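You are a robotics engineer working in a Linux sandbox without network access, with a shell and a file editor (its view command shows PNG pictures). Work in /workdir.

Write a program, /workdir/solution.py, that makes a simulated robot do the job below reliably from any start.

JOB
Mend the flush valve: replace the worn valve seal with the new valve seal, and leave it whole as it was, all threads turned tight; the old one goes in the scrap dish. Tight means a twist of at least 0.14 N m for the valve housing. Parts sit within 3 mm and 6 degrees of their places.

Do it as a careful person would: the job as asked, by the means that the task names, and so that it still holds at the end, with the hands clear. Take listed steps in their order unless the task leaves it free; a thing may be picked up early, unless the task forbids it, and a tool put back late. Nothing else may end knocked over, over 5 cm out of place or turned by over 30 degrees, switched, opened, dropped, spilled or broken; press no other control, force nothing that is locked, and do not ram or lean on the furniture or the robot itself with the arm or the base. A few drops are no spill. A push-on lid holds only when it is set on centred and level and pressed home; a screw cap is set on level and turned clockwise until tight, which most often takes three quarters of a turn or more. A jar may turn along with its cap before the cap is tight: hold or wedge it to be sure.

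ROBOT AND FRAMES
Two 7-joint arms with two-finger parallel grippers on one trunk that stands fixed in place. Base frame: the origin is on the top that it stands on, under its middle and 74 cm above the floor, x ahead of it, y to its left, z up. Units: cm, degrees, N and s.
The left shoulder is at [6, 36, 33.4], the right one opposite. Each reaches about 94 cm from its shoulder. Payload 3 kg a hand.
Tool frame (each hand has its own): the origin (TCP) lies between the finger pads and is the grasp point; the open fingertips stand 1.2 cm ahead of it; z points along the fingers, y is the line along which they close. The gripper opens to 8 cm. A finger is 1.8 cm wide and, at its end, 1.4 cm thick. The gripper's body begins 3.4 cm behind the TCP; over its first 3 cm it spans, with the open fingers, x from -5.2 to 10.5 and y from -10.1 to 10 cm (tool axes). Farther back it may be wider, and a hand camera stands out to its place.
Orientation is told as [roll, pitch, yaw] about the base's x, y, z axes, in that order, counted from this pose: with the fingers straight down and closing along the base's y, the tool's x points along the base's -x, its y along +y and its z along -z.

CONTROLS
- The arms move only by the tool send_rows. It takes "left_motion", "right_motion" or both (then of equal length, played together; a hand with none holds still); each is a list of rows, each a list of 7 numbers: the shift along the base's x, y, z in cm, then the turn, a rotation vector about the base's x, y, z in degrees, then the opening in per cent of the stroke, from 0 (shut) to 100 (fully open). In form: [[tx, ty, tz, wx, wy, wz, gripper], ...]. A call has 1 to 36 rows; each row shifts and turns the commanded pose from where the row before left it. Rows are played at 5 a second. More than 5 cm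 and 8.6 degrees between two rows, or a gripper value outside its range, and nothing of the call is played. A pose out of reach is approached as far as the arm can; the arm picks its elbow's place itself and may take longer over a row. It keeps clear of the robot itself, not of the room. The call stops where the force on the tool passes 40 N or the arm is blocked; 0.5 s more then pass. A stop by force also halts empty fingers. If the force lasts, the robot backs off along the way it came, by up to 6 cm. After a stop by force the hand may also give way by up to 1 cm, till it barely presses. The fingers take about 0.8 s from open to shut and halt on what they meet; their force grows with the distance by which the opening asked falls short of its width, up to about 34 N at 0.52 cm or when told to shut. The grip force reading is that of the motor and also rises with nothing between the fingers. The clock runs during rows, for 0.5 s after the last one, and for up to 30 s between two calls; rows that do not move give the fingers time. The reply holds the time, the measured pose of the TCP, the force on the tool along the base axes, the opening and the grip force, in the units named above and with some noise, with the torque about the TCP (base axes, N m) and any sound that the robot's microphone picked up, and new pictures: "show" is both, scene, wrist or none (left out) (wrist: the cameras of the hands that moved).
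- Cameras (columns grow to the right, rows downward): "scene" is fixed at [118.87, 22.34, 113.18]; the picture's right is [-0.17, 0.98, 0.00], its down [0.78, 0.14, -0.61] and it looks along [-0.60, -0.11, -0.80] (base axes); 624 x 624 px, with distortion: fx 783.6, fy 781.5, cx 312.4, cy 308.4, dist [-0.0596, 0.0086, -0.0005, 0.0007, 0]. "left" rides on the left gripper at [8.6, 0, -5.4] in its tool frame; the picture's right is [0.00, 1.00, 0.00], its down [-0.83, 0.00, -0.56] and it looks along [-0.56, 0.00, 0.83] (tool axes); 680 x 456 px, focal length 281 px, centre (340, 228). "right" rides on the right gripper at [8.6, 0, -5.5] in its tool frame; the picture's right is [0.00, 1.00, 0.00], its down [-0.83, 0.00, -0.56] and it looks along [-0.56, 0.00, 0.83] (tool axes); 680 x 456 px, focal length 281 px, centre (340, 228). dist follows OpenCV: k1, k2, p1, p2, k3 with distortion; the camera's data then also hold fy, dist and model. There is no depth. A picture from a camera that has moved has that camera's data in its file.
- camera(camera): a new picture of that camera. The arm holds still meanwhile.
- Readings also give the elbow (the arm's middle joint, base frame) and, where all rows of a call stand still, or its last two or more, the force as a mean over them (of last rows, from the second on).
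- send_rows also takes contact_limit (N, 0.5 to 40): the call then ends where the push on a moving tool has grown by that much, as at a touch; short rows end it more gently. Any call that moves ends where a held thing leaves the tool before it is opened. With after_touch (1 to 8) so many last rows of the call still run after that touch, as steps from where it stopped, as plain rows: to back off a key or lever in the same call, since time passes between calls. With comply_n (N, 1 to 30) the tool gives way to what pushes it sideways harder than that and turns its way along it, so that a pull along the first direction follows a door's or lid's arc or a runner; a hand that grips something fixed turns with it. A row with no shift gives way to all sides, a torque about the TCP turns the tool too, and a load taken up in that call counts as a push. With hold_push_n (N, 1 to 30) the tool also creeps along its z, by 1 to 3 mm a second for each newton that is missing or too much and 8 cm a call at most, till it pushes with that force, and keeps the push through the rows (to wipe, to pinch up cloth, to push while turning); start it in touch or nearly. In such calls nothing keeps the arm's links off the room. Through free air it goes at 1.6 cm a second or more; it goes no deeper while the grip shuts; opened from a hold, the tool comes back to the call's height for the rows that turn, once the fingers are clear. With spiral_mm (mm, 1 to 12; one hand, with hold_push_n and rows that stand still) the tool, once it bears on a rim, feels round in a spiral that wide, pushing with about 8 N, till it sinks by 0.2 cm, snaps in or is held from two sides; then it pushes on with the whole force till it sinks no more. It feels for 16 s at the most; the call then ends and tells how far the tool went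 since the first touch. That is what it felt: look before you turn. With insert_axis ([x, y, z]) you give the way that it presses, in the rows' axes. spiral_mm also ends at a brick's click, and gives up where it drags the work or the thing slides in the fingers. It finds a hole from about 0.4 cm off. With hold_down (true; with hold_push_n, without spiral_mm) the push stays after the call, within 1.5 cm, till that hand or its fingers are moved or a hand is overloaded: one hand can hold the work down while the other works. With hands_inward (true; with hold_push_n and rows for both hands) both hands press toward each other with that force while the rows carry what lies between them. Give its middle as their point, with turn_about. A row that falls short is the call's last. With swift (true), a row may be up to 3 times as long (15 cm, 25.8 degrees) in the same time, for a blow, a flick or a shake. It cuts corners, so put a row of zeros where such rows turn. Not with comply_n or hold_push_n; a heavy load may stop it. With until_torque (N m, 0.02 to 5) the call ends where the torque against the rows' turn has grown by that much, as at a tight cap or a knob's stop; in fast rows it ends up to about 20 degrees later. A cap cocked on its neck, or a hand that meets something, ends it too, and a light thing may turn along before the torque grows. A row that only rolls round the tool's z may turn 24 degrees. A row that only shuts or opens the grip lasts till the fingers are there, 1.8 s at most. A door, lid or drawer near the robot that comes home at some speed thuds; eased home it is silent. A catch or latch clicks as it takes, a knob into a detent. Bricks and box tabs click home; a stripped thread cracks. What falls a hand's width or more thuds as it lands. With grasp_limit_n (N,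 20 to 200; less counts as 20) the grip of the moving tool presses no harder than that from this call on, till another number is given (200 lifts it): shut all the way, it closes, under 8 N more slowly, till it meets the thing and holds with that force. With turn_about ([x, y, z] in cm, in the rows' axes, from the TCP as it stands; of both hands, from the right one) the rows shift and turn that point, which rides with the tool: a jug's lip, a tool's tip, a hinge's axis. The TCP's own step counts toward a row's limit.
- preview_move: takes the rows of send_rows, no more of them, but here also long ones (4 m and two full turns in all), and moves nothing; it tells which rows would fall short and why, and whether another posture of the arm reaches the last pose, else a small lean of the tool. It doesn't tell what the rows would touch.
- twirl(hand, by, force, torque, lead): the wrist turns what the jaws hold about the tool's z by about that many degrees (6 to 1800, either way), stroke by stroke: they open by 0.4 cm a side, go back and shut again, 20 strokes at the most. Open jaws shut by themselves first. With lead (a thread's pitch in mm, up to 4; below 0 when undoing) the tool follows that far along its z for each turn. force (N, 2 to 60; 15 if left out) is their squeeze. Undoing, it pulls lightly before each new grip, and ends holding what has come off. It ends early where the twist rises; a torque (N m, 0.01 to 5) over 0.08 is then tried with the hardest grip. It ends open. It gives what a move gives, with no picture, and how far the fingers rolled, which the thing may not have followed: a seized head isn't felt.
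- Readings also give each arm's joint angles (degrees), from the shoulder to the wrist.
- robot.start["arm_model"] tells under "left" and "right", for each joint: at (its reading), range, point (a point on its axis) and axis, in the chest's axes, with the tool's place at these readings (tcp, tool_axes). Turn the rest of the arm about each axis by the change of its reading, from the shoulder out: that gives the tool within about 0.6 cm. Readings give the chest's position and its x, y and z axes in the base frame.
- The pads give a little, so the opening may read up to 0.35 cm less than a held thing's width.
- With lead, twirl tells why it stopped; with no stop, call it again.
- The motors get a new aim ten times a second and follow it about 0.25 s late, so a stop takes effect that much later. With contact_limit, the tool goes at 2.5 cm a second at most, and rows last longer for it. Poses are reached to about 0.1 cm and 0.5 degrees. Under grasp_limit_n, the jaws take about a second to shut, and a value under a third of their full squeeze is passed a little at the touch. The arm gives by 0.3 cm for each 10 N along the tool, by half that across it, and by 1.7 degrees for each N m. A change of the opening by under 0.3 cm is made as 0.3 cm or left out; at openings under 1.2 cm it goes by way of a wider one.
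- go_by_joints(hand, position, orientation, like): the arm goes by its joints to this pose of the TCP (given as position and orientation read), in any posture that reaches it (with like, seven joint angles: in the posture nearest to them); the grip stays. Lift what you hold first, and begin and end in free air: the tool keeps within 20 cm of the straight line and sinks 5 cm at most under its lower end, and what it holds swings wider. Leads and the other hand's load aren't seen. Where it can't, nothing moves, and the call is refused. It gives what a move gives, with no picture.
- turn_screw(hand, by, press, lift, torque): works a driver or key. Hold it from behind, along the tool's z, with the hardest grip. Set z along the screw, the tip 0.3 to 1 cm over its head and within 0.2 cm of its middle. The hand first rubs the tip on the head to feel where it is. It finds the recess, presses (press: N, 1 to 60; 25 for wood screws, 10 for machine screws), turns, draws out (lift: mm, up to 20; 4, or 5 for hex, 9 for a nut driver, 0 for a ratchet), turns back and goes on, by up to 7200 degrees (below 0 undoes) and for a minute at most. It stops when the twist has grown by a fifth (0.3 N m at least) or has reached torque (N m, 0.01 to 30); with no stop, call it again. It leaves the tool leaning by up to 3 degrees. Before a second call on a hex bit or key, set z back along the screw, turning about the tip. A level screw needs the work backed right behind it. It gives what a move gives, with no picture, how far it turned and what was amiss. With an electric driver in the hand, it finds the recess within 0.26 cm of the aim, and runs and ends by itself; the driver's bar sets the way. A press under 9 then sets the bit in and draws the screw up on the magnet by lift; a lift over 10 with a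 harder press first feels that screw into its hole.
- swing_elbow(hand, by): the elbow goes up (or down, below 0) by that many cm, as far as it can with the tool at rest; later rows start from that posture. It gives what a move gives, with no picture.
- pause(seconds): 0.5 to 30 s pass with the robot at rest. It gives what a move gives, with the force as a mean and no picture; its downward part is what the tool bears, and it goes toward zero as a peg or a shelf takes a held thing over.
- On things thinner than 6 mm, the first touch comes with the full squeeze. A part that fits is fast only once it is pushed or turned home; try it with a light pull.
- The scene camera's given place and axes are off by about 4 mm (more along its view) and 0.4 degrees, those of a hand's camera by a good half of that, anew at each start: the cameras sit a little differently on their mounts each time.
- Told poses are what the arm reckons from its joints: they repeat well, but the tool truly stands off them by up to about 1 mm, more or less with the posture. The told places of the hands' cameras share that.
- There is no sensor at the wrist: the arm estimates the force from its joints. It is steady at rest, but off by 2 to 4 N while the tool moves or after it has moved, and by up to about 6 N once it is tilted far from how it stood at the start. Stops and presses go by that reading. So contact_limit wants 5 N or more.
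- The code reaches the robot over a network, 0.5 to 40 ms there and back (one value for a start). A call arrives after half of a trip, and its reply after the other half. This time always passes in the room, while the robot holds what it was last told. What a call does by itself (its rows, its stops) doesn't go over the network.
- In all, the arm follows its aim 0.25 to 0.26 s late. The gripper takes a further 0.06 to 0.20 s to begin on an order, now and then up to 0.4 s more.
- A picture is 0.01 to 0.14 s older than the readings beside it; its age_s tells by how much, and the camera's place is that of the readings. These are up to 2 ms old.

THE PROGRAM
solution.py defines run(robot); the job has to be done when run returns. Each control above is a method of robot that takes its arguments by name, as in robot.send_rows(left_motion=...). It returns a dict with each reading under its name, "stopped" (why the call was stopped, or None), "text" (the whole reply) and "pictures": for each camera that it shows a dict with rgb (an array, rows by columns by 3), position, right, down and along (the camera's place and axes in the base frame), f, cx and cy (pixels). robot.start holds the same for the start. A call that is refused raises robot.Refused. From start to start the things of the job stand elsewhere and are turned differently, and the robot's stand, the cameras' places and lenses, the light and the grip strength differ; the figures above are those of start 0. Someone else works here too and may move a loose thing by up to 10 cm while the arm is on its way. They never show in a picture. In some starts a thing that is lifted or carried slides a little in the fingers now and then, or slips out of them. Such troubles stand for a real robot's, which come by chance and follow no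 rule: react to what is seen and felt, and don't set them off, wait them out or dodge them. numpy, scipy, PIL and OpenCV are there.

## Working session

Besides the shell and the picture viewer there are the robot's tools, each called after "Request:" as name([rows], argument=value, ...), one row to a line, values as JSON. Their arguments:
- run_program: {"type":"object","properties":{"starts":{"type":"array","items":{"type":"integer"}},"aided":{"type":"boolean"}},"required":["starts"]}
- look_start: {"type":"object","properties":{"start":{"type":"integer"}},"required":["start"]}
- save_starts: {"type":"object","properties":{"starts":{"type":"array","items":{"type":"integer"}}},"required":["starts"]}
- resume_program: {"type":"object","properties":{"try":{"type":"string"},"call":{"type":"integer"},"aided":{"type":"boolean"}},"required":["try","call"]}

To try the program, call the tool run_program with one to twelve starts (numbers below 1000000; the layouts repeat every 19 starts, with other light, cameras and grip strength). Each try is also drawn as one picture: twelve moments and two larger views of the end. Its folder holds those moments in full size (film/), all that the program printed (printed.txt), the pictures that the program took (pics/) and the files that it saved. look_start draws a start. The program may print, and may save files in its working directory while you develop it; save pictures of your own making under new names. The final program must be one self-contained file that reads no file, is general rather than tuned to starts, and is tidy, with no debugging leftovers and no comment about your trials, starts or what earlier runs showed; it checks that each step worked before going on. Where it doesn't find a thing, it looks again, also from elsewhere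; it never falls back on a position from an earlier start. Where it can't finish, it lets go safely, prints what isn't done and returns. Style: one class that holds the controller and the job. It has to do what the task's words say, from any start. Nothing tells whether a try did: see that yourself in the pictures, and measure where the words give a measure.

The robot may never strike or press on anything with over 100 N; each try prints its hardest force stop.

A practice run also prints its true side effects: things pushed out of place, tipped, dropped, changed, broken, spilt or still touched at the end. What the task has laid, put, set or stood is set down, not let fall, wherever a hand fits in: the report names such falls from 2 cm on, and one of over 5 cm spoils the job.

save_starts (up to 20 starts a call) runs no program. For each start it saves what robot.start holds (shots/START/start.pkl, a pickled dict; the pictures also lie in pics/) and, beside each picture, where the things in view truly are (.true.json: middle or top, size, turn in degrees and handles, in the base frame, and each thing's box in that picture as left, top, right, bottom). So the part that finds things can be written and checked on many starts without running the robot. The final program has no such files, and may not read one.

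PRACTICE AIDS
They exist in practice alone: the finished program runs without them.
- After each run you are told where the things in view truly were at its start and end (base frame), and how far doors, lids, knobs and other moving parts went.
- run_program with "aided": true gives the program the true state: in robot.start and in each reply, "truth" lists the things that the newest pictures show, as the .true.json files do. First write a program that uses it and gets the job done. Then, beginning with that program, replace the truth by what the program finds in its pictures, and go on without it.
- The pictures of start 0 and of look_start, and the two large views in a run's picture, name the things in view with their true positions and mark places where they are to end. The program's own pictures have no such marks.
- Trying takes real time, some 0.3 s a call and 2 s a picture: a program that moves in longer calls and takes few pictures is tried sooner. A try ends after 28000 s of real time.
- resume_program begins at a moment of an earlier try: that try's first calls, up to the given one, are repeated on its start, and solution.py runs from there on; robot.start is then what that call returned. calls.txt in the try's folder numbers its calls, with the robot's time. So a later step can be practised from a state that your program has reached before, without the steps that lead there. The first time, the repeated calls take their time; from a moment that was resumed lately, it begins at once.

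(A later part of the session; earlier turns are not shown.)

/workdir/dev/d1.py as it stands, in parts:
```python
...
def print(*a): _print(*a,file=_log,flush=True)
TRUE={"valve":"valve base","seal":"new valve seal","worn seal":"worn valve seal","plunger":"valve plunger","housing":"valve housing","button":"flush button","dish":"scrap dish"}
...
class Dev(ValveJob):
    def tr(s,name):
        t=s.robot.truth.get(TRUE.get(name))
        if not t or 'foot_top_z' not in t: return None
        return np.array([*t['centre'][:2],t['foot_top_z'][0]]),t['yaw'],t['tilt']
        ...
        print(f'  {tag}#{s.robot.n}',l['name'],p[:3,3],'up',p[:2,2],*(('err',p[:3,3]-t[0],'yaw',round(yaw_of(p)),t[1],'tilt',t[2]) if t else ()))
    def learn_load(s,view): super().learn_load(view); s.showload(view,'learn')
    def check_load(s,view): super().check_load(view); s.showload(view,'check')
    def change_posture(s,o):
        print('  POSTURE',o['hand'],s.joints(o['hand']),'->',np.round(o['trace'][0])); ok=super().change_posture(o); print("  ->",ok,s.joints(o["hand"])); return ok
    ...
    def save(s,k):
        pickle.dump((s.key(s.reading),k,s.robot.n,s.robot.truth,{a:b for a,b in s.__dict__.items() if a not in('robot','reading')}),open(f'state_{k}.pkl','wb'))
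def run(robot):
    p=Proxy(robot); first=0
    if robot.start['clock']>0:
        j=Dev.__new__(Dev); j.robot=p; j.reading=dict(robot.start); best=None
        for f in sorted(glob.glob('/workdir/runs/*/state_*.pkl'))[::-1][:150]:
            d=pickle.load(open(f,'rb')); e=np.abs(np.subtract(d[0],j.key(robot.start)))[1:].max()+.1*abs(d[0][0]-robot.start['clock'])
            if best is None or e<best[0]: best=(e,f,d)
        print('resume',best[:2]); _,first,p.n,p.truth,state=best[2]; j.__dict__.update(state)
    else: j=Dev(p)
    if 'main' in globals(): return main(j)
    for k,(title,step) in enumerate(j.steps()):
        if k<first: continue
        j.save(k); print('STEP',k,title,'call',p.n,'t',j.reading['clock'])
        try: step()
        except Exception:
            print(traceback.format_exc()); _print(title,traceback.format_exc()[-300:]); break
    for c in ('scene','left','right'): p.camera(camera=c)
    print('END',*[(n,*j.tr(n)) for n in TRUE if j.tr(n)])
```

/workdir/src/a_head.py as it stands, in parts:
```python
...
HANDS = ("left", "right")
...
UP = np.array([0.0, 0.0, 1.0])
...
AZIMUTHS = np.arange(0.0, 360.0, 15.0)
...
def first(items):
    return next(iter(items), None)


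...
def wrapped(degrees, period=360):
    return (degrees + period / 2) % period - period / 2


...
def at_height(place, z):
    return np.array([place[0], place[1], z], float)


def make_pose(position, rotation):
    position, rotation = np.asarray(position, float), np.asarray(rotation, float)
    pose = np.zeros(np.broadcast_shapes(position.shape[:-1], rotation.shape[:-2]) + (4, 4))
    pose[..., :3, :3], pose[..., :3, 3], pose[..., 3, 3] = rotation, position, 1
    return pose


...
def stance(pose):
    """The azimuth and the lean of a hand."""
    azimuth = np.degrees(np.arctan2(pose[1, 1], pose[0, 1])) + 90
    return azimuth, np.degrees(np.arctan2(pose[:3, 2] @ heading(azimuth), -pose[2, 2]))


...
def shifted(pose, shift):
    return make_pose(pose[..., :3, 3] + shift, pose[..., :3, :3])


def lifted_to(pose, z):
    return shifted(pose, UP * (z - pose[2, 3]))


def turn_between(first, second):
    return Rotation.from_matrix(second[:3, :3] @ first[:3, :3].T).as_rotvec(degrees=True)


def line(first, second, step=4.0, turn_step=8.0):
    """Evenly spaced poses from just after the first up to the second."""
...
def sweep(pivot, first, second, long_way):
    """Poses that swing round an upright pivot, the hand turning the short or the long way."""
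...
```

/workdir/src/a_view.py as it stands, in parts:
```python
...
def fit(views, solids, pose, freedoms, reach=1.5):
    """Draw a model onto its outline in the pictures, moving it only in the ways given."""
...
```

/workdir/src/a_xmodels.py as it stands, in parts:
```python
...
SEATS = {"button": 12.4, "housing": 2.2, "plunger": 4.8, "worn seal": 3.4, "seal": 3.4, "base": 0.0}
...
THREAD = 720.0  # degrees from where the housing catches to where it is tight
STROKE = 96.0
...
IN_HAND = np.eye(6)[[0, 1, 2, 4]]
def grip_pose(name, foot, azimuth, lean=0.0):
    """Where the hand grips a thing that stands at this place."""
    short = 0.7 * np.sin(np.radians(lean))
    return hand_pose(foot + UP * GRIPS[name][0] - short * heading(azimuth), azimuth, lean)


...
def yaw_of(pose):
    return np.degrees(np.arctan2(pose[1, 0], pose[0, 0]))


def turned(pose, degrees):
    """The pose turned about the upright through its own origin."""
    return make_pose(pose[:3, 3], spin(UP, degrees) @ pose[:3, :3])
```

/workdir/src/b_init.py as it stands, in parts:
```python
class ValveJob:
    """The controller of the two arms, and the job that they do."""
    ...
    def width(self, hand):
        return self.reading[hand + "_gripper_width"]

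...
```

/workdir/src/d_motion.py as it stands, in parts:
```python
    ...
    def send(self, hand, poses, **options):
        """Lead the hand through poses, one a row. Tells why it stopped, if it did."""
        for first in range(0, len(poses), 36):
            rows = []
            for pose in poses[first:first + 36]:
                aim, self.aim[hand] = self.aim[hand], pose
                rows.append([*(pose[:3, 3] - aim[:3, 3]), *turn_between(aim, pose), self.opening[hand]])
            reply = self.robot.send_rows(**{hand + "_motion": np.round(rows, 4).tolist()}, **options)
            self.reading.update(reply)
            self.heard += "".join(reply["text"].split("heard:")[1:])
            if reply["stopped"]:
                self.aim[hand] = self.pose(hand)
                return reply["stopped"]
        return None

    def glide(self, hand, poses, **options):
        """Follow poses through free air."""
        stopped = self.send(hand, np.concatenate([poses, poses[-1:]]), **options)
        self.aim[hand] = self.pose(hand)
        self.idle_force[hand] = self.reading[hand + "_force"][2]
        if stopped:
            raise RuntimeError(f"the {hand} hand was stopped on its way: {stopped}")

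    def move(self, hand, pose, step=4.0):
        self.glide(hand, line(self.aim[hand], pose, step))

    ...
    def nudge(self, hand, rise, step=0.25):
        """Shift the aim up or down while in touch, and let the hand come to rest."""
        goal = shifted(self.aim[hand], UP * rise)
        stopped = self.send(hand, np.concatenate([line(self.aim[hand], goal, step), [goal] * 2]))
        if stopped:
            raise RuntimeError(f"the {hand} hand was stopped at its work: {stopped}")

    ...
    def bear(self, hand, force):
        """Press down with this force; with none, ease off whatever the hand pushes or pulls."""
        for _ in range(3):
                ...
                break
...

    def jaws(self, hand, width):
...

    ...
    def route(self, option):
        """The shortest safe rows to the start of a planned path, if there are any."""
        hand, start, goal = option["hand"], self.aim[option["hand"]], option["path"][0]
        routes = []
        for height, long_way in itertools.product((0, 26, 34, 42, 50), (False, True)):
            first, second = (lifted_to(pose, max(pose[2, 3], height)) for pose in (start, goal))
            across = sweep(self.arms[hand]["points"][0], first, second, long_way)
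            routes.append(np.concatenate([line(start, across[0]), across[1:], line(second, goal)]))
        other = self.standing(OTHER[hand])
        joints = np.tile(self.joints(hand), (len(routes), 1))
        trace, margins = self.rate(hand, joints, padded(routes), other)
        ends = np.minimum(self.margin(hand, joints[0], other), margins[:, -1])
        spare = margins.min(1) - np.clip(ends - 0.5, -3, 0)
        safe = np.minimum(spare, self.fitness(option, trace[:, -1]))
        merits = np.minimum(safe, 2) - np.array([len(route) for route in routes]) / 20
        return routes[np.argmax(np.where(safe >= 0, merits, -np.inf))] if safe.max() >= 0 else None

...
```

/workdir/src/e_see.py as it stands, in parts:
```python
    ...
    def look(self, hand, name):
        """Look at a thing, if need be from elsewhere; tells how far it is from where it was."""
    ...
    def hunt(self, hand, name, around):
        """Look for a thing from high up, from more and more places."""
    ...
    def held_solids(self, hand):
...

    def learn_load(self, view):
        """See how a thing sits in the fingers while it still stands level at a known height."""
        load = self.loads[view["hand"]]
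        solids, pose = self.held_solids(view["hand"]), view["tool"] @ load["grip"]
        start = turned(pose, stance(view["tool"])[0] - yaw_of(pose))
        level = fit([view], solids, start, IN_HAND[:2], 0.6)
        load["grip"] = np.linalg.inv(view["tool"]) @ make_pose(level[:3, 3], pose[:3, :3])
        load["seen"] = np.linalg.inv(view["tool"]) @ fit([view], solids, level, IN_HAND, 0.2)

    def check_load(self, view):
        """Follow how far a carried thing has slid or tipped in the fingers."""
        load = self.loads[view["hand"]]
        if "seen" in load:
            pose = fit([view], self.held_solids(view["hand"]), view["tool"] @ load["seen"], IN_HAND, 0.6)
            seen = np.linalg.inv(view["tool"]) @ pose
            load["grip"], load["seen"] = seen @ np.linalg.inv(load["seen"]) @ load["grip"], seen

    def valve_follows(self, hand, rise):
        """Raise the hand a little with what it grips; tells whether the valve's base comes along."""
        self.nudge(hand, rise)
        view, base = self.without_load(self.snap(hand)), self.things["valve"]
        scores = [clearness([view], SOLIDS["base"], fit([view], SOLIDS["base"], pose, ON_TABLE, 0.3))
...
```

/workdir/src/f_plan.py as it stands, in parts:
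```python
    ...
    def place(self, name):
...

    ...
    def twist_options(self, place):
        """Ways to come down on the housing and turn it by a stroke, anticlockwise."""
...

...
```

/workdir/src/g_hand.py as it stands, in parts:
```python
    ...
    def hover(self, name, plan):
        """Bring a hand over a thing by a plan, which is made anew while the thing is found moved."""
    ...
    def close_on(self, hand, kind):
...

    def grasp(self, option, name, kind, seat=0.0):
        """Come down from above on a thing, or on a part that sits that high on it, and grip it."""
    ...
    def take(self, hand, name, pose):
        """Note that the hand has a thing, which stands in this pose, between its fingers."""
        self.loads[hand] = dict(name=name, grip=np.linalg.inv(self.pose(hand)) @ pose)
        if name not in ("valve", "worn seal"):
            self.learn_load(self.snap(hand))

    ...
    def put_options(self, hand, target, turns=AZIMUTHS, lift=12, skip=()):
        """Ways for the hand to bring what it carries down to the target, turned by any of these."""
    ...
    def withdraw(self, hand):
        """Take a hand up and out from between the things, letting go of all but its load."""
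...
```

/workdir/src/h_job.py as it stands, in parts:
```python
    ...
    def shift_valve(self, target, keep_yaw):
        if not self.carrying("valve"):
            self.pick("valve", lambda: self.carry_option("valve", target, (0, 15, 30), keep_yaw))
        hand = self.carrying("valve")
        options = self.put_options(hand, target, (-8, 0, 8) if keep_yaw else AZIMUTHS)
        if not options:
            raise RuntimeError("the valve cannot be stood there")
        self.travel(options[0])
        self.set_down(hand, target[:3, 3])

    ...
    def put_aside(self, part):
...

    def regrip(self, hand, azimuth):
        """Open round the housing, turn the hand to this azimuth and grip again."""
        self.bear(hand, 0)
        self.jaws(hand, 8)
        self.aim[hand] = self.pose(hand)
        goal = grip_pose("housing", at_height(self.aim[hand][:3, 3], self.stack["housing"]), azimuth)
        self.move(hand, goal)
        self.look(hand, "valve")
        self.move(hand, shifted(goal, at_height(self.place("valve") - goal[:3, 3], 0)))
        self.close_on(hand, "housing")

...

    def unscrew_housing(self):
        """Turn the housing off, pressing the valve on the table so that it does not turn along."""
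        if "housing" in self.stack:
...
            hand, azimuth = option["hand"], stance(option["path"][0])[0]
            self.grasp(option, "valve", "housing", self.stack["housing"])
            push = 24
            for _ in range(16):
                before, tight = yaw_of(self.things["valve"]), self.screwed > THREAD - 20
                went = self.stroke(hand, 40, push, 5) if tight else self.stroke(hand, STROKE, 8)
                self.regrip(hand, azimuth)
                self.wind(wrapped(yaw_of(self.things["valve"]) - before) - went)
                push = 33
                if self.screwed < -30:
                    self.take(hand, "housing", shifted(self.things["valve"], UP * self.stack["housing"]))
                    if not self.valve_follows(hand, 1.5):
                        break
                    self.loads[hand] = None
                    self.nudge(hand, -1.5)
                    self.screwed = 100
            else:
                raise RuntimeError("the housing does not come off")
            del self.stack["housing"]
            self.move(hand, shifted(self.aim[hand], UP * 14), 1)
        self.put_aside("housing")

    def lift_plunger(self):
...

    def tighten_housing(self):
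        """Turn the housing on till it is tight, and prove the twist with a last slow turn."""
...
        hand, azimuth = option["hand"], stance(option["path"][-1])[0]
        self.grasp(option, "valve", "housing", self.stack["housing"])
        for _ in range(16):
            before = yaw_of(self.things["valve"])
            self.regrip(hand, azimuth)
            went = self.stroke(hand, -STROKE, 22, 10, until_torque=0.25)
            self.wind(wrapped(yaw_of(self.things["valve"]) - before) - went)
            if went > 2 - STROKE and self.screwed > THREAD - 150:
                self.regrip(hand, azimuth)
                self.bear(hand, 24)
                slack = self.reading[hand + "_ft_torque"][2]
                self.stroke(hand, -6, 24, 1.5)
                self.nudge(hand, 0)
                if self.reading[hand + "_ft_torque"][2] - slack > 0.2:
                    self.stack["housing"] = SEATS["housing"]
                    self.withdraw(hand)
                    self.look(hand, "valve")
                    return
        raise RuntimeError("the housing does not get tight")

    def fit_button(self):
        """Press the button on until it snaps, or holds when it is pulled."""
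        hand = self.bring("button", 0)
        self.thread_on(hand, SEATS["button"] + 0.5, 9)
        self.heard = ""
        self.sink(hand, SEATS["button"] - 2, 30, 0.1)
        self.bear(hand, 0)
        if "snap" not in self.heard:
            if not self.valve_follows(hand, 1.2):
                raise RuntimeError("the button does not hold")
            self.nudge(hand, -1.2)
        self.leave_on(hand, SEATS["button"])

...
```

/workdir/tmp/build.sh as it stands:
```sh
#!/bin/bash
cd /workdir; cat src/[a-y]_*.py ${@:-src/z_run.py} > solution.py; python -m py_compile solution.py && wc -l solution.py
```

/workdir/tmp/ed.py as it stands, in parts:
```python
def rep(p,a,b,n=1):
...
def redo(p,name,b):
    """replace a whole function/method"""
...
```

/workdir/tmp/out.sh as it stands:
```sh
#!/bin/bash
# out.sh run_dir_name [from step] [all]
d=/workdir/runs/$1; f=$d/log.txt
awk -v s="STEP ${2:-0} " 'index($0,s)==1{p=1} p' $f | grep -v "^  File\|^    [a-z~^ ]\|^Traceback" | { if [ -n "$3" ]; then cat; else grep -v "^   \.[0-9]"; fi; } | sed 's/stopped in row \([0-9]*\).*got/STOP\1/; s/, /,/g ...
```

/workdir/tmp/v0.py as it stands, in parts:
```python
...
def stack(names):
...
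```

```bash
cd /workdir; tmp/out.sh 029_start16 6 | sed 's/array//g'; tmp/out.sh 029_start16 6 all | grep -i "STOP\|spiral\|heard\|STEP"
```

```text
STEP 6 put the new seal on call 214 t 384.9
 spot#217 seal 2 [ 39.45 -35.15 0.4 ] 0.0 err [-0.15 -0.05 0. ] yaw 62.0 tilt 0
 spot#220 seal 2 [ 39.45 -35.17 0.4 ] 0.0 err [-0.15 -0.07 0. ] yaw 62.0 tilt 0
 learn#225 seal [ 39.42 -35.3 0.4 ] up [ 0. -0.] err [-0.18 -0. 0. ] yaw 0 60.0 tilt 0
 check#228 seal [ 51.31 -15.31 17.99] up [-0.02 -0.02] err [-0.09 -0.01 -0.01] yaw 53 113.0 tilt 0
 spot#228 valve 2 [ 51.23 -15.36 0. ] 56.4 err [0.03 0.04 0. ] yaw 56.0 tilt 0
 spot#239 valve 2 [ 50.77 -15.63 0. ] 56.4 err [-0.03 -0.03 0. ] yaw 56.0 tilt 0
 spot#241 valve 2 [ 50.74 -15.64 0. ] 56.4 err [-0.06 -0.04 0. ] yaw 56.0 tilt 0
STEP 7 push the seal home with the plunger call 247 t 452.5
 spot#249 plunger 2 [ 60.04 -45.09 0. ] 0.1 err [-0.06 0.01 0. ] yaw 1.0 tilt 0
 spot#252 plunger 2 [ 60.03 -45.13 0. ] 0.1 err [-0.07 -0.03 0. ] yaw 1.0 tilt 0
 learn#257 plunger [ 60.02 -45.13 -0. ] up [0. 0.] err [-0.08 -0.03 -0. ] yaw 0 1.0 tilt 0
 check#260 plunger [ 50.83 -15.46 18.02] up [ 0. -0.] err [0.03 0.04 0.02] yaw 57 57.0 tilt 0
 spot#260 valve 2 [ 50.9 -15.56 0. ] 56.3 err [-0. 0.04 0. ] yaw 56.0 tilt 0
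 check#269 plunger [ 50.94 -15.55 4.78] up [0.02 0.03] err [-0.06 -0.05 -0.02] yaw 57 57.0 tilt 0
 spot#272 valve 2 [ 50.96 -15.53 0. ] 56.2 err [-0.04 -0.03 0. ] yaw 56.0 tilt 0
STEP 8 set the housing on call 272 t 492.4
 spot#274 housing 2 [44.88 6.1 0. ] -45.1 err [-0.02 0.1 0. ] yaw 35.0 tilt 0
 spot#277 housing 2 NOT FOUND (([44.9,-2.5, 0. ]),36.0,1)
 spot#277 housing 14 [44.87 -1.49 0. ] -45.1 err [-0.03 1.01 0. ] yaw 36.0 tilt 1
RuntimeError: the housing has moved

END ('valve',([ 51. ,-15.5, 0. ]),56.0,0) ('seal',([ 51. ,-15.5, 3.4]),112.0,0) ('worn seal',([47.6,24.5, 0.4]),-95.0,0) ('plunger',([ 51. ,-15.5, 4.8]),57.0,0) ('housing',([4
280 499.0 s camera
STEP 6 put the new seal on call 214 t 384.9
 .232 414s r 14 {'contact_limit': 22} p[51.21,-15.48,14.78] o[-0.4,1.6,37.9] f[0.6,0.2,-1.3] tz-0.06 w4.3 STOP12
 .235 434s r 3 {'hold_push_n': 22,'spiral_mm': 5} p[50.79,-15.71,13.53] o[-0.5,1.4,37.8] f[0.4,0.0,6.9] tz-0.01 w4.3 the right tool went since the first touch: [-0.46,-0.29,-1.13]
STEP 7 push the seal home with the plunger call 247 t 452.5
 .267 488s r 17 {'contact_limit': 30} p[50.96,-15.51,10.54] o[0.0,-1.0,56.6] f[-0.1,0.8,2.3] tz-0.02 w1.68 STOP14
STEP 8 set the housing on call 272 t 492.4
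```

```bash
cd /workdir; cat > src/i_run.py <<'EOF'

    # ------------------------------------------------------------------ running the job

    def attempt(self, action, *arguments):
        """Do something; tells whether it worked, and prints why if it did not."""
        try:
            action(*arguments)
        except (RuntimeError, self.robot.Refused) as setback:
            print(f"Setback: {setback}")
            return False
        return True

    def recover(self):
        """Take the hands clear, and look for whatever has slipped from them."""
        for hand in sorted(HANDS, key=lambda hand: stance(self.pose(hand))[1] < 70):
            self.withdraw(hand)
        while self.dropped:
            hand, name = self.dropped[0]
            self.hunt(hand, name, self.place(name))
            del self.dropped[0]

    def carry_out(self, step):
        for _ in range(5):
            if self.attempt(step):
                return True
            if not any(self.attempt(self.recover) for _ in range(3)):
                break
        return False

    def work(self):
        steps = self.steps()
        for done, (_, step) in enumerate(steps):
            if not self.carry_out(step):
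                for hand in HANDS:
                    self.attempt(self.put_aside, self.loads[hand] and self.loads[hand]["name"])
                self.attempt(self.clear_hands)
                print("Not done: " + "; ".join(title for title, _ in steps[done:]) + ".")
                return
        print("The flush valve is mended.")
EOF
cat > src/z_run.py <<'EOF'


def run(robot):
    ValveJob(robot).work()
EOF
python - <<'EOF'
import sys; sys.path.insert(0,'tmp')
from ed import *
rep('b_init','        self.heard = ""\n','        self.dropped = []  # hands and what has slipped from them\n        self.heard = ""\n')
redo('d_motion','send','''
    def note(self, hand, reply):
        """Take in a reply; tells why the call was stopped, if it was."""
        self.reading.update(reply)
        self.heard += "".join(reply["text"].split("heard:")[1:])
        if reply["stopped"]:
            self.aim[hand] = self.pose(hand)
        for side, load in self.loads.items():
            if load and self.opening[side] == 0 and self.width(side) < load["width"] / 2:
                self.things[load["name"]] = make_pose(at_height(self.pose(side)[:3, 3], 0), np.eye(3))
                self.loads[side] = None
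                self.dropped.append((side, load["name"]))
                raise RuntimeError(f"the {load['name']} has slipped from the {side} hand")
        return reply["stopped"]

    def send(self, hand, poses, **options):
        """Lead the hand through poses, one a row. Tells why it stopped, if it did."""
        for begin in range(0, len(poses), 36):
            rows = []
            for pose in poses[begin:begin + 36]:
                aim, self.aim[hand] = self.aim[hand], pose
                rows.append([*(pose[:3, 3] - aim[:3, 3]), *turn_between(aim, pose), self.opening[hand]])
            reply = self.robot.send_rows(**{hand + "_motion": np.round(rows, 4).tolist()}, **options)
            if self.note(hand, reply):
                return reply["stopped"]
        return None
''')
rep('d_motion','''            self.reading.update(reply)
            self.aim[hand] = self.pose(hand)
            if reply["stopped"]:
                raise RuntimeError(f"the {hand} arm was stopped on its way: {reply['stopped']}")
''','''            if self.note(hand, reply):
                raise RuntimeError(f"the {hand} arm was stopped on its way: {reply['stopped']}")
            self.aim[hand] = self.pose(hand)
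''')
rep('d_motion','''            first, second = (lifted_to(pose, max(pose[2, 3], height)) for pose in (start, goal))
            across = sweep(self.arms[hand]["points"][0], first, second, long_way)
            routes.append(np.concatenate([line(start, across[0]), across[1:], line(second, goal)]))
''','''            risen, above = (lifted_to(pose, max(pose[2, 3], height)) for pose in (start, goal))
            across = sweep(self.arms[hand]["points"][0], risen, above, long_way)
            routes.append(np.concatenate([line(start, across[0]), across[1:], line(above, goal)]))
''')
rep('e_see','''        self.reading.update(reply)
''','''        self.note(hand, reply)
''')
rep('g_hand','dict(name=name, grip=np.linalg.inv(self.pose(hand)) @ pose)','dict(name=name, grip=np.linalg.inv(self.pose(hand)) @ pose, width=self.width(hand))')
redo('e_see','learn_load','''
    def learn_load(self, view):
        """See how a thing sits in the fingers while it still stands level at a known height."""
        load = self.loads[view["hand"]]
        solids, pose = self.held_solids(view["hand"]), view["tool"] @ load["grip"]
        start = turned(pose, stance(view["tool"])[0] - yaw_of(pose))
        level = fit([view], solids, start, IN_HAND[:2], 0.6)
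        load["grip"] = np.linalg.inv(view["tool"]) @ make_pose(level[:3, 3], pose[:3, :3])
        load["seen"] = np.linalg.inv(view["tool"]) @ fit([view], solids, level, IN_HAND[:3], 0.2)
''')
redo('e_see','check_load','''
    def check_load(self, view):
        """Follow how far a carried thing has slid in the fingers, or tipped if it clearly has."""
        load = self.loads[view["hand"]]
        if "seen" in load:
            solids, before = self.held_solids(view["hand"]), view["tool"] @ load["seen"]
            pose = fit([view], solids, before, IN_HAND, 0.8)
            if np.linalg.norm(turn_between(before, pose)) < (4 if "seal" in load["name"] else 2):
                pose = fit([view], solids, make_pose(pose[:3, 3], before[:3, :3]), IN_HAND[:3], 0.3)
            seen = np.linalg.inv(view["tool"]) @ pose
            load["grip"], load["seen"] = seen @ np.linalg.inv(load["seen"]) @ load["grip"], seen
''')
s=open('dev/d1.py').read()
s=s[:s.index("    for k,(title,step) in enumerate(j.steps()):")]+'''    for k,(title,step) in enumerate(j.steps()):
        if k<first: continue
        j.save(k); print('STEP',k,title,'call',p.n,'t',j.reading['clock'])
        try: ok=j.carry_out(step)
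        except Exception:
            print(traceback.format_exc()); _print(traceback.format_exc()[-300:]); ok=False
        if not ok: _print('FAILED',title); print('FAILED',title); break
    for c in ('scene','left','right'): p.camera(camera=c)
    print('END',*[(n,*j.tr(n)) for n in TRUE if j.tr(n)])
'''
s=s.replace("j.__dict__.update(state)","j.dropped=[]; j.__dict__.update(state)")
s=s.replace("f'state_{k}.pkl','wb'))","f'state_{k}.pkl','wb'))")
open('dev/d1.py','w').write(s)
EOF
tmp/build.sh dev/d1.py
```

```text
1588 solution.py
```

Request:
resume_program(try="runs/029_start16", call=272, aided=true)

```text
start 16: the program ran to its end; ended at 776 s after 184 calls; force stops 0; side effects: none; picture: runs/030_start16/film.png
truly, at the start (base frame, cm): valve base middle [49.8, -15.3, 6.9], turned 46.0 degrees; new valve seal middle [39.6, -35.1, 1.1], turned 62.0 degrees; valve housing middle [49.8, -15.3, 7.3], turned 46.0 degrees; flush button middle [49.8, -15.3, 13.4], turned 46.0 degrees; scrap dish top [46.8, 24.8, 0.4], turned -105.0 degrees; spares tray middle [39.6, -35.1, 0.6], turned 62.0 degrees; scrap dish middle [46.8, 24.8, 1.1], turned 75.0 degrees; valve leaflet middle [22.7, 5.3, 13.3], turned 97.0 degrees
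truly, at the end (base frame, cm): valve base middle [49.9, -15.3, 6.9], turned 38.0 degrees; valve housing middle [49.9, -15.3, 7.3], turned 44.0 degrees; flush button middle [49.9, -15.3, 13.4], turned 38.0 degrees; worn valve seal middle [47.6, 24.5, 1.1], turned -95.0 degrees; scrap dish top [46.8, 24.8, 0.4], turned -105.0 degrees; yellow t-shirt middle [24.1, -59.9, 4.2], its own corners (two of the hem, then the upper outer ends) [[24.1, -67.3, 0.5], [22.7, -60.0, 0.5], [33.4, -54.6, 0.5], [15.6, -64.9, 0.5]], the middle of its top edge [25.0, -52.0, 1.1], 19% lying open; small washing basket middle [24.0, -60.0, 4.3], turned 0.0 degrees
```

```bash
cd /workdir; tmp/out.sh 030_start16 8 | sed 's/array//g'; tmp/out.sh 030_start16 8 all | grep -i "STOP\|spiral\|heard\|STEP\|torque"
```

```text
STEP 8 set the housing on call 272 t 492.4
 spot#274 housing 2 [44.9 6.12 0. ] -45.1 err [0. 0.12 0. ] yaw 35.0 tilt 0
 spot#277 housing 2 NOT FOUND (([45. ,-2.3, 0. ]),37.0,0)
 spot#277 housing 14 [44.92 -1.3 0. ] -45.1 err [-0.08 1. 0. ] yaw 37.0 tilt 0
Setback: the housing has moved
 POSTURE left [ 0. -51.8 -38.1 132.4 -28.8 92.5 -27.4] -> [ -34. 52. 87. 123. -59. 68. -113.]
 -> True [ -33.8 50.1 85.8 123.6 -56.9 66.3 -114. ]
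 spot#283 housing 2 [45.11 -2.39 0. ] -45.1 err [ 0.11 -0.09 0. ] yaw 37.0 tilt 0
 spot#286 housing 2 [45.09 -2.38 0. ] -45.1 err [ 0.09 -0.08 0. ] yaw 37.0 tilt 0
 learn#291 housing [45.05 -2.54 0. ] up [-0. -0.] err [ 0.15 -0.14 0. ] yaw -45 36.0 tilt 0
 check#294 housing [ 50.89 -15.57 17.97] up [-0. 0.] err [ 0.09 -0.07 -0.03] yaw -19 62.0 tilt 0
 spot#294 valve 2 [ 51.18 -15.58 0. ] 56.3 err [ 0.18 -0.08 0. ] yaw 56.0 tilt 0
 spot#304 valve 2 [ 51.18 -15.56 0. ] 56.4 err [ 0.18 -0.06 0. ] yaw 56.0 tilt 0
STEP 9 turn the housing tight call 304 t 548.3
 spot#306 valve 2 [ 51.18 -15.51 0. ] 56.4 err [ 0.18 -0.01 0. ] yaw 56.0 tilt 0
 spot#309 valve 2 [ 51.13 -15.5 0. ] 56.4 err [ 0.13 -0. 0. ] yaw 56.0 tilt 0
 spot#316 valve 2 [ 51.04 -15.55 0. ] 56.1 err [-0.06 -0.05 0. ] yaw 56.0 tilt 0
 spot#324 valve 2 [ 51.22 -15.72 0. ] 57.9 err [ 0.02 -0.02 0. ] yaw 58.0 tilt 0
 spot#334 valve 2 [ 51.09 -15.81 0. ] 58.0 err [-0.01 -0.01 0. ] yaw 58.0 tilt 0
 spot#342 valve 2 [ 51.08 -15.85 0. ] 57.5 err [-0.02 -0.05 0. ] yaw 57.0 tilt 0
 spot#351 valve 2 [ 51.01 -15.89 0. ] 58.1 err [0.01 0.01 0. ] yaw 58.0 tilt 0
 spot#358 valve 2 [ 51.16 -16.06 0. ] 59.3 err [0.06 0.04 0. ] yaw 59.0 tilt 0
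 spot#365 valve 2 [ 51.25 -16.15 0. ] 60.5 err [-0.05 -0.05 0. ] yaw 60.0 tilt 0
 spot#373 valve 2 [ 51.41 -16.28 0. ] 61.5 err [ 0.01 -0.08 0. ] yaw 61.0 tilt 0
 spot#383 valve 2 [ 51.37 -16.31 0. ] 61.5 err [-0.03 -0.01 0. ] yaw 61.0 tilt 0
 spot#392 valve 2 [ 51.28 -16.4 0. ] 61.5 err [-0.02 0. 0. ] yaw 61.0 tilt 0
 spot#400 valve 2 [ 51.41 -16.56 0. ] 68.9 err [0.01 0.04 0. ] yaw 69.0 tilt 0
 spot#410 valve 2 [ 51.45 -16.64 0. ] 67.3 err [0.05 0.06 0. ] yaw 67.0 tilt 0
STEP 10 press the button on call 410 t 708.1
 spot#412 button 2 [57.12 3.09 0. ] 60.1 err [ 0.12 -0.01 0. ] yaw 60.0 tilt 0
 spot#415 button 2 [57.02 3.09 0. ] 60.1 err [ 0.02 -0.01 0. ] yaw 60.0 tilt 0
 learn#420 button [56.98 3.13 -0. ] up [0. 0.] err [-0.02 0.03 -0. ] yaw 60 60.0 tilt 0
 check#423 button [ 51.39 -16.72 18.04] up [-0. 0.] err [-0.11 -0.02 0.04] yaw 67 67.0 tilt 0
 spot#423 valve 2 [ 51.44 -16.61 0. ] 67.3 err [0.04 0.09 0. ] yaw 67.0 tilt 0
 spot#434 valve 2 [ 51.58 -16.63 0. ] 67.2 err [-0.02 -0.03 0. ] yaw 67.0 tilt 0
STEP 11 stand the valve back in its place call 434 t 743.4
 spot#436 valve 2 [ 51.6 -16.57 0. ] 67.1 err [0. 0.03 0. ] yaw 67.0 tilt 0
 spot#439 valve 2 [ 51.6 -16.55 0. ] 67.1 err [0. 0.05 0. ] yaw 67.0 tilt 0
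 check#446 valve [ 49.83 -15.4 12.03] up [-0. 0.] err [-0.07 0. 0.03] yaw 39 39.0 tilt 0
 spot#452 valve 2 [ 49.97 -15.29 0. ] 38.6 err [0.07 0.01 0. ] yaw 38.0 tilt 0
STEP 12 take the hands clear call 452 t 768.3
END ('valve',([ 49.9,-15.3, 0. ]),38.0,0) ('seal',([ 50. ,-15.3, 3.4]),94.0,0) ('worn seal',([47.6,24.5, 0.4]),-95.0,0) ('plunger',([ 49.9,-15.3, 4.8]),39.0,0) ('housing',([ 4
456 776.3 s camera
STEP 8 set the housing on call 272 t 492.4
 .300 544s l 22 {'contact_limit': 8} p[51.25,-15.59,12.04] o[-0.5,0.1,-168.5] f[0.2,-0.5,2.5] tz0.19 w5.58 STOP19
STEP 9 turn the housing tight call 304 t 548.3
 .321 575s l 10 {'until_torque': 0.25} p[51.24,-15.73,11.9] o[0.2,-0.2,-115.8] f[0.8,-1.1,1.6] tz0.09 w5.65 stopped in row 10 (left hand): the torque grew by the amount asked; the commanded pose is no
 .329 588s l 10 {'until_torque': 0.25} p[51.42,-15.88,11.84] o[0.4,-0.2,-119.7] f[1.6,-1.8,19.2] tz0.13 w5.62 
 .338 602s l 10 {'until_torque': 0.25} p[51.19,-15.95,11.77] o[0.4,-0.2,-119.8] f[1.5,0.1,20.2] tz0.24 w5.53 
 .347 618s l 10 {'until_torque': 0.25} p[51.2,-16.05,11.67] o[0.4,0.0,-119.7] f[0.0,2.2,22.6] tz0.21 w5.53 
 .355 630s l 10 {'until_torque': 0.25} p[51.07,-16.12,11.73] o[0.2,-0.4,-43.6] f[-1.7,-1.5,1.4] tz0.12 w5.6 stopped in row 3 (left hand): the torque grew by the amount asked; the commanded pose is now
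 .362 640s l 10 {'until_torque': 0.25} p[51.26,-16.16,11.6] o[0.1,-0.2,-75.3] f[0.2,0.0,2.0] tz0.1 w5.5 stopped in row 6 (left hand): the torque grew by the amount asked; the commanded pose is now the
 .370 650s l 10 {'until_torque': 0.25} p[51.39,-16.25,11.57] o[0.0,-0.4,-43.7] f[0.1,-1.6,1.3] tz0.16 w5.62 stopped in row 3 (left hand): the torque grew by the amount asked; the commanded pose is now
 .378 661s l 10 {'until_torque': 0.25} p[51.56,-16.42,11.46] o[0.2,-0.3,-120.2] f[-0.4,2.0,23.3] tz0.24 w5.6 
 .388 678s l 10 {'until_torque': 0.25} p[51.5,-16.51,11.42] o[0.3,-0.1,-119.8] f[0.1,1.2,22.9] tz0.0 w5.65 
 .397 692s l 10 {'until_torque': 0.25} p[51.43,-16.58,11.34] o[-0.1,-0.4,-66.5] f[-0.8,-1.6,2.5] tz0.1 w5.62 stopped in row 6 (left hand): the torque grew by the amount asked; the commanded pose is no
STEP 10 press the button on call 410 t 708.1
 .427 731s l 11 {'contact_limit': 9} p[51.49,-16.59,15.08] o[0.1,0.2,-37.5] f[0.4,-1.2,1.6] tz0.14 w4.03 STOP8
 .429 735s l 3 {'hold_push_n': 9,'spiral_mm': 5} p[51.5,-16.59,14.01] o[0.5,0.1,-37.5] f[-0.2,-0.6,3.1] tz0.06 w4.03 the left tool went since the first touch: [0.04,0.05,-1.07] stopped in row 3 (left 
 .430 740s l 22 {'contact_limit': 30} p[51.6,-16.7,13.86] o[0.3,-0.5,-37.5] f[2.5,-0.8,3.0] tz0.07 w4.03 heard: snap STOP19
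STEP 11 stand the valve back in its place call 434 t 743.4
 .449 765s l 14 {'contact_limit': 5} p[49.89,-15.24,11.43] o[0.2,0.1,-81.4] f[0.6,-1.3,-0.4] tz0.07 w5.62 STOP10
STEP 12 take the hands clear call 452 t 768.3
```

```bash
cd /workdir; W=150 tmp/out.sh 030_start16 9 all | sed -n '/\.397 /,/\.410 /p' | head -16; python - <<'EOF'
import sys; sys.path.insert(0,'tmp')
from ed import *
redo('h_job','stroke','''
    def stroke(self, hand, degrees, push, rate):
        """Turn the gripped housing while pressing the valve on the table, and follow the thread.

        Tells how far the base has turned along, which it does once the twist beats its friction.
        """
        start, before = self.aim[hand], yaw_of(self.things["valve"])
        self.bear(hand, push)
        goal = turned(self.aim[hand], degrees)
        stopped = self.send(hand, line(self.aim[hand], goal, turn_step=rate), until_torque=0.7)
        if stopped and "torque" not in stopped:
            raise RuntimeError(f"the {hand} hand was stopped in a turn: {stopped}")
        went = turn_between(start, self.aim[hand])[2]
        self.bear(hand, 0)
        self.jaws(hand, 8)
        self.look(hand, "valve")
        along = wrapped(yaw_of(self.things["valve"]) - before - went / 2, 180) + went / 2
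        self.things["valve"] = turned(self.things["valve"], before + along - yaw_of(self.things["valve"]))
        self.screwed = max(self.screwed + along - went, -360)
        self.stack["housing"] = SEATS["housing"] + 0.6 * np.clip(1 - self.screwed / THREAD, 0, 1)
        return along
''')
redo('h_job','wind','')
redo('h_job','regrip','''
    def regrip(self, hand, azimuth):
        """Turn the open hand round the housing to this azimuth, and grip again."""
        self.aim[hand] = self.pose(hand)
        goal = grip_pose("housing", self.place("valve") + UP * self.stack["housing"], azimuth)
        self.glide(hand, line(self.aim[hand], goal, turn_step=20))
        self.move(hand, goal)
        self.close_on(hand, "housing")
''')
redo('h_job','unscrew_housing','''
    def unscrew_housing(self):
        """Turn the housing off, pressing the valve on the table so that it does not turn along."""
        if "housing" in self.stack:
            option = self.hover("valve", lambda: first(self.twist_options(self.place("valve"))))
            hand, azimuth = option["hand"], stance(option["path"][0])[0]
            self.grasp(option, "valve", "housing", self.stack["housing"])
            for count in range(16):
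                if self.screwed > THREAD - 20:
                    self.stroke(hand, 40, 33 if count else 24, 5)
                else:
                    self.stroke(hand, STROKE, 8, 16)
                self.regrip(hand, azimuth)
                if self.screwed < -30:
                    self.take(hand, "housing", shifted(self.things["valve"], UP * self.stack["housing"]))
                    if not self.valve_follows(hand, 1.5):
                        break
                    self.loads[hand] = None
                    self.nudge(hand, -1.5)
                    self.screwed = 100
            else:
                raise RuntimeError("the housing does not come off")
            del self.stack["housing"]
            self.move(hand, shifted(self.aim[hand], UP * 14), 1)
        self.put_aside("housing")
''')
redo('h_job','tighten_housing','''
    def tighten_housing(self):
        """Turn the housing on till the base turns along, which under this push takes some 0.35 N m."""
        option = self.hover("valve", lambda: first(self.twist_options(self.place("valve"))))
        hand, azimuth = option["hand"], stance(option["path"][-1])[0]
        self.grasp(option, "valve", "housing", self.stack["housing"])
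        self.jaws(hand, 8)
        for _ in range(20):
            self.regrip(hand, azimuth)
            degrees = np.clip(THREAD - 10 - self.screwed, 30, STROKE)
            if self.stroke(hand, -degrees, 22, degrees / 8) < -6 and self.screwed > THREAD - 150:
                self.stack["housing"] = SEATS["housing"]
                return self.withdraw(hand)
        raise RuntimeError("the housing does not get tight")
''')
rep('h_job','''        options = self.put_options(hand, target, (-8, 0, 8) if keep_yaw else AZIMUTHS)
''','''        options = self.put_options(hand, target, (0,) if keep_yaw else AZIMUTHS)
        options = options or self.put_options(hand, target, (-10, 10))
''')
rep('dev/d1.py',"    def change_posture","    def stroke(s,h,d,p,r):\n        a=super().stroke(h,d,p,r); print('  stroke',d,p,'along',round(a,1),'screwed',round(s.screwed),'housing',s.tr('housing')); return a\n    def change_posture")
EOF
tmp/build.sh dev/d1.py
```

```text
 .397 692s l 10 {'until_torque': 0.25} p[51.43,-16.58,11.34] o[-0.1,-0.4,-66.5] f[-0.8,-1.6,2.5] tz0.1 w5.62 stopped in row 6 (left hand): the torque 
 .398 693s l 2 p[51.45,-16.55,11.33] o[-0.1,-0.3,-66.5] f[-0.2,-1.9,2.6] tz0.12 w8.0 
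 .399 695s l 7 p[51.46,-16.49,11.39] o[0.1,0.1,-23.9] f[1.5,-1.6,1.4] tz0.0 w8.0 
 spot#400 valve 2 [ 51.41 -16.56 0. ] 68.9 err [0.01 0.04 0. ] yaw 69.0 tilt 0
 .401 696s l 2 p[51.38,-16.58,11.38] o[0.1,0.1,-24.0] f[1.5,-1.1,1.8] tz-0.03 w8.0 
 .402 698s l 2 p[51.39,-16.58,11.38] o[0.2,0.1,-24.0] f[1.5,-0.9,1.7] tz-0.04 w5.55 
 .403 700s l 7 p[51.49,-16.72,11.38] o[0.2,-0.2,-24.0] f[-1.5,3.6,21.6] tz-0.01 w5.53 
 .404 701s l 3 p[51.53,-16.77,11.36] o[0.1,-0.3,-24.1] f[-3.5,4.7,27.4] tz-0.06 w5.53 
 .405 702s l 5 p[51.58,-16.82,11.34] o[0.0,-0.9,-29.3] f[1.6,1.9,23.8] tz0.4 w5.53 
 .406 703s l 3 p[51.56,-16.81,11.35] o[0.0,-0.9,-29.4] f[1.6,1.6,24.0] tz0.35 w5.53 
 .407 705s l 7 p[51.4,-16.68,11.33] o[-0.1,-0.8,-30.0] f[1.5,-2.6,3.8] tz0.0 w5.53 
 .408 706s l 2 p[51.42,-16.57,11.15] o[0.0,-0.3,-30.0] f[0.0,-1.5,2.2] tz0.01 w7.12 
 .409 708s l 6 p[51.41,-16.56,17.73] o[0.0,-0.3,-30.0] f[0.4,-0.8,1.7] tz0.04 w7.12 
 spot#410 valve 2 [ 51.45 -16.64 0. ] 67.3 err [0.05 0.06 0. ] yaw 67.0 tilt 0
STEP 10 press the button on call 410 t 708.1
 .411 712s l 14 p[57.11,2.98,13.47] o[-0.1,0.1,-45.1] f[1.5,0.2,2.0] tz0.16 w7.12 
1584 solution.py
```

Request:
run_program(starts=[1,2,4,7,14,0], aided=true)

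```text
start 1: the program ran to its end; ended at 294 s after 175 calls; force stops 0; side effects: fv plunger is still touched; picture: runs/031_start1/film.png
truly, at the start (base frame, cm): valve base middle [34.0, -1.1, 6.9], turned 23.0 degrees; new valve seal middle [20.2, -15.6, 1.1], turned 16.0 degrees; valve housing middle [34.0, -1.1, 7.3], turned 23.0 degrees; flush button middle [34.0, -1.1, 13.4], turned 23.0 degrees; scrap dish top [59.7, 22.8, 0.4], turned -121.0 degrees; scrap dish middle [59.7, 22.8, 1.1], turned 59.0 degrees; valve leaflet middle [25.1, 22.1, 13.3], turned 32.0 degrees
truly, at the end (base frame, cm): valve base middle [31.9, -0.8, 6.9], turned 32.0 degrees; new valve seal middle [20.2, -15.6, 1.1], turned 16.0 degrees; valve plunger middle [31.9, -0.8, 21.0], turned 32.0 degrees; valve float middle [31.8, -0.8, 19.6], turned 32.0 degrees; valve housing middle [35.8, -21.0, 5.1], turned 80.0 degrees; flush button middle [48.6, -14.9, 1.0], turned 29.0 degrees; worn valve seal middle [31.9, -0.8, 4.1], turned 32.0 degrees; scrap dish top [59.7, 22.8, 0.4], turned -121.0 degrees; valve leaflet middle [25.1, 22.1, 13.3], turned 32.0 degrees; spares tray middle [20.2, -15.6, 0.6], turned 16.0 degrees; scrap dish middle [59.7, 22.8, 1.1], turned 59.0 degrees
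FAILED lift the plunger off

start 2: the program ran to its end; ended at 91 s after 40 calls; force stops 0; side effects: none; picture: runs/031_start2/film.png
truly, at the start (base frame, cm): valve base middle [9.1, 18.9, 6.9], turned -55.0 degrees; new valve seal middle [22.7, 36.3, 1.1], turned -78.0 degrees; valve housing middle [9.1, 18.9, 7.3], turned -55.0 degrees; flush button middle [9.1, 18.9, 13.4], turned -55.0 degrees; scrap dish top [19.9, -15.8, 0.4], turned 70.0 degrees; yellow t-shirt middle [40.9, 65.0, 4.2], its own corners (two of the hem, then the upper outer ends) [[40.8, 72.3, 0.5], [42.3, 65.0, 0.5], [31.5, 59.6, 0.5], [49.4, 69.9, 0.5]], the middle of its top edge [40.0, 57.0, 1.1], 19% lying open; small washing basket middle [41.0, 65.0, 4.3], turned -180.0 degrees; valve leaflet middle [45.5, -0.9, 13.3], turned -76.0 degrees; spares tray middle [22.7, 36.3, 0.6], turned -78.0 degrees
truly, at the end (base frame, cm): valve base middle [9.1, 18.9, 6.9], turned -55.0 degrees; new valve seal middle [22.7, 36.3, 1.1], turned -78.0 degrees; valve housing middle [9.1, 18.9, 7.3], turned -55.0 degrees; flush button middle [9.1, 18.9, 13.4], turned -55.0 degrees; scrap dish top [19.9, -15.8, 0.4], turned 70.0 degrees; yellow t-shirt middle [40.9, 65.0, 4.2], its own corners (two of the hem, then the upper outer ends) [[40.8, 72.3, 0.5], [42.3, 65.0, 0.5], [31.5, 59.6, 0.5], [49.4, 69.9, 0.5]], the middle of its top edge [40.0, 57.0, 1.1], 19% lying open
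FAILED pull the button off

start 4: the program ran to its end; ended at 671 s after 418 calls; force stops 1, the hardest at 53 N; side effects: none; picture: runs/031_start4/film.png
truly, at the start (base frame, cm): valve base middle [40.2, -4.9, 6.9], turned 25.0 degrees; new valve seal middle [16.6, -14.4, 1.1], turned 43.0 degrees; valve housing middle [40.2, -4.9, 7.3], turned 25.0 degrees; flush button middle [40.2, -4.9, 13.4], turned 25.0 degrees; scrap dish top [65.1, 27.0, 0.4], turned -123.0 degrees; valve leaflet middle [29.0, 26.2, 13.3], turned 47.0 degrees; scrap dish middle [65.1, 27.0, 1.1], turned 57.0 degrees
truly, at the end (base frame, cm): valve base middle [40.2, -5.0, 6.9], turned 26.0 degrees; valve housing middle [40.2, -5.0, 7.3], turned 127.0 degrees; flush button middle [40.2, -5.0, 13.4], turned 27.0 degrees; worn valve seal middle [64.7, 27.8, 1.1], turned 21.0 degrees; scrap dish top [64.7, 26.9, 0.4], turned -122.0 degrees

start 7: the program ran to its end; ended at 446 s after 270 calls; force stops 0; side effects: fv worn is still touched; picture: runs/031_start7/film.png
truly, at the start (base frame, cm): valve base middle [49.1, -17.4, 6.9], turned 92.0 degrees; new valve seal middle [44.1, -32.6, 1.1], turned 105.0 degrees; valve housing middle [49.1, -17.4, 7.3], turned 92.0 degrees; flush button middle [49.1, -17.4, 13.4], turned 92.0 degrees; scrap dish top [39.8, 26.0, 0.4], turned -125.0 degrees; scrap dish middle [39.8, 26.0, 1.1], turned 55.0 degrees; spares tray middle [44.1, -32.6, 0.6], turned 105.0 degrees
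truly, at the end (base frame, cm): valve base middle [42.4, 28.4, 38.4], turned 56.0 degrees; new valve seal middle [44.1, -32.6, 1.1], turned 105.0 degrees; valve housing middle [63.0, -42.0, 5.1], turned 138.0 degrees; flush button middle [53.2, 3.2, 1.0], turned 90.0 degrees; worn valve seal middle [42.6, 27.8, 45.1], turned 57.0 degrees; scrap dish top [39.8, 26.0, 0.4], turned -125.0 degrees; scrap dish middle [39.8, 26.0, 1.1], turned 55.0 degrees
FAILED pull the worn seal off

start 14: the program ran to its end; ended at 418 s after 255 calls; force stops 0; side effects: fv worn is still touched; picture: runs/031_start14/film.png
truly, at the start (base frame, cm): valve base middle [48.3, -7.7, 6.9], turned 98.0 degrees; new valve seal middle [53.0, -37.9, 1.1], turned 119.0 degrees; valve housing middle [48.3, -7.7, 7.3], turned 98.0 degrees; flush button middle [48.3, -7.7, 13.4], turned 98.0 degrees; scrap dish top [20.4, 3.2, 0.4], turned -41.0 degrees; spares tray middle [53.0, -37.9, 0.6], turned 119.0 degrees; valve leaflet middle [19.1, -23.1, 13.3], turned 135.0 degrees
truly, at the end (base frame, cm): valve base middle [24.4, -64.7, 39.9], turned 116.0 degrees; new valve seal middle [53.0, -37.9, 1.1], turned 119.0 degrees; valve plunger middle [74.9, -33.2, 3.2], turned 90.0 degrees; valve float middle [75.0, -33.3, 1.8], turned 90.0 degrees; valve housing middle [66.0, -18.5, 5.1], turned 172.0 degrees; flush button middle [39.0, 8.6, 1.0], turned 149.0 degrees; worn valve seal middle [23.8, -64.0, 46.7], turned 123.0 degrees; scrap dish top [20.4, 3.2, 0.4], turned -41.0 degrees; scrap dish middle [20.4, 3.2, 1.1], turned 139.0 degrees; valve leaflet middle [19.1, -23.1, 13.3], turned 135.0 degrees
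FAILED pull the worn seal off

start 0: the program ran to its end; ended at 793 s after 461 calls; force stops 0; side effects: none; picture: runs/031_start0/film.png
truly, at the start (base frame, cm): valve base middle [41.4, 8.8, 6.9], turned 59.0 degrees; new valve seal middle [14.2, -9.2, 1.1], turned 34.0 degrees; valve housing middle [41.4, 8.8, 7.3], turned 59.0 degrees; flush button middle [41.4, 8.8, 13.4], turned 59.0 degrees; scrap dish top [53.3, 24.7, 0.4], turned -98.0 degrees; scrap dish middle [53.3, 24.7, 1.1], turned 82.0 degrees; valve leaflet middle [24.3, 25.3, 13.3], turned 50.0 degrees
truly, at the end (base frame, cm): valve base middle [41.5, 8.9, 6.9], turned 57.0 degrees; valve housing middle [41.5, 8.9, 7.3], turned 118.0 degrees; flush button middle [41.5, 8.9, 13.4], turned 58.0 degrees; worn valve seal middle [54.1, 24.9, 1.1], turned 57.0 degrees; scrap dish top [53.8, 24.4, 0.4], turned -99.0 degrees
```

```bash
cd /workdir; for d in runs/031_*; do echo $d; grep -h "Setback\|FAILED\|Error" $d/log.txt | cut -c1-200 | uniq -c; done
```

```text
runs/031_start0
      1 Setback: the housing does not go down on its thread
runs/031_start1
      5 Setback: there is no place for the plunger
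      1 FAILED lift the plunger off
runs/031_start14
      1 Setback: the right hand was stopped at its work: stopped in row 36 (right hand): the held thing left the tool; the commanded pose is now the measured one
      1 Setback: the right hand has missed the worn seal
      3 Setback: the left hand has missed the base
      1 FAILED pull the worn seal off
runs/031_start2
      5 Setback: the right hand does not get to its work
      1 FAILED pull the button off
runs/031_start4
runs/031_start7
      1 Setback: the right hand was stopped at its work: stopped in row 6 (right hand): the held thing left the tool; the commanded pose is now the measured one
      1 Setback: the right hand has missed the worn seal
      2 Setback: the valve is nowhere to be seen
      1 Setback: the valve has moved
      1 FAILED pull the worn seal off
```

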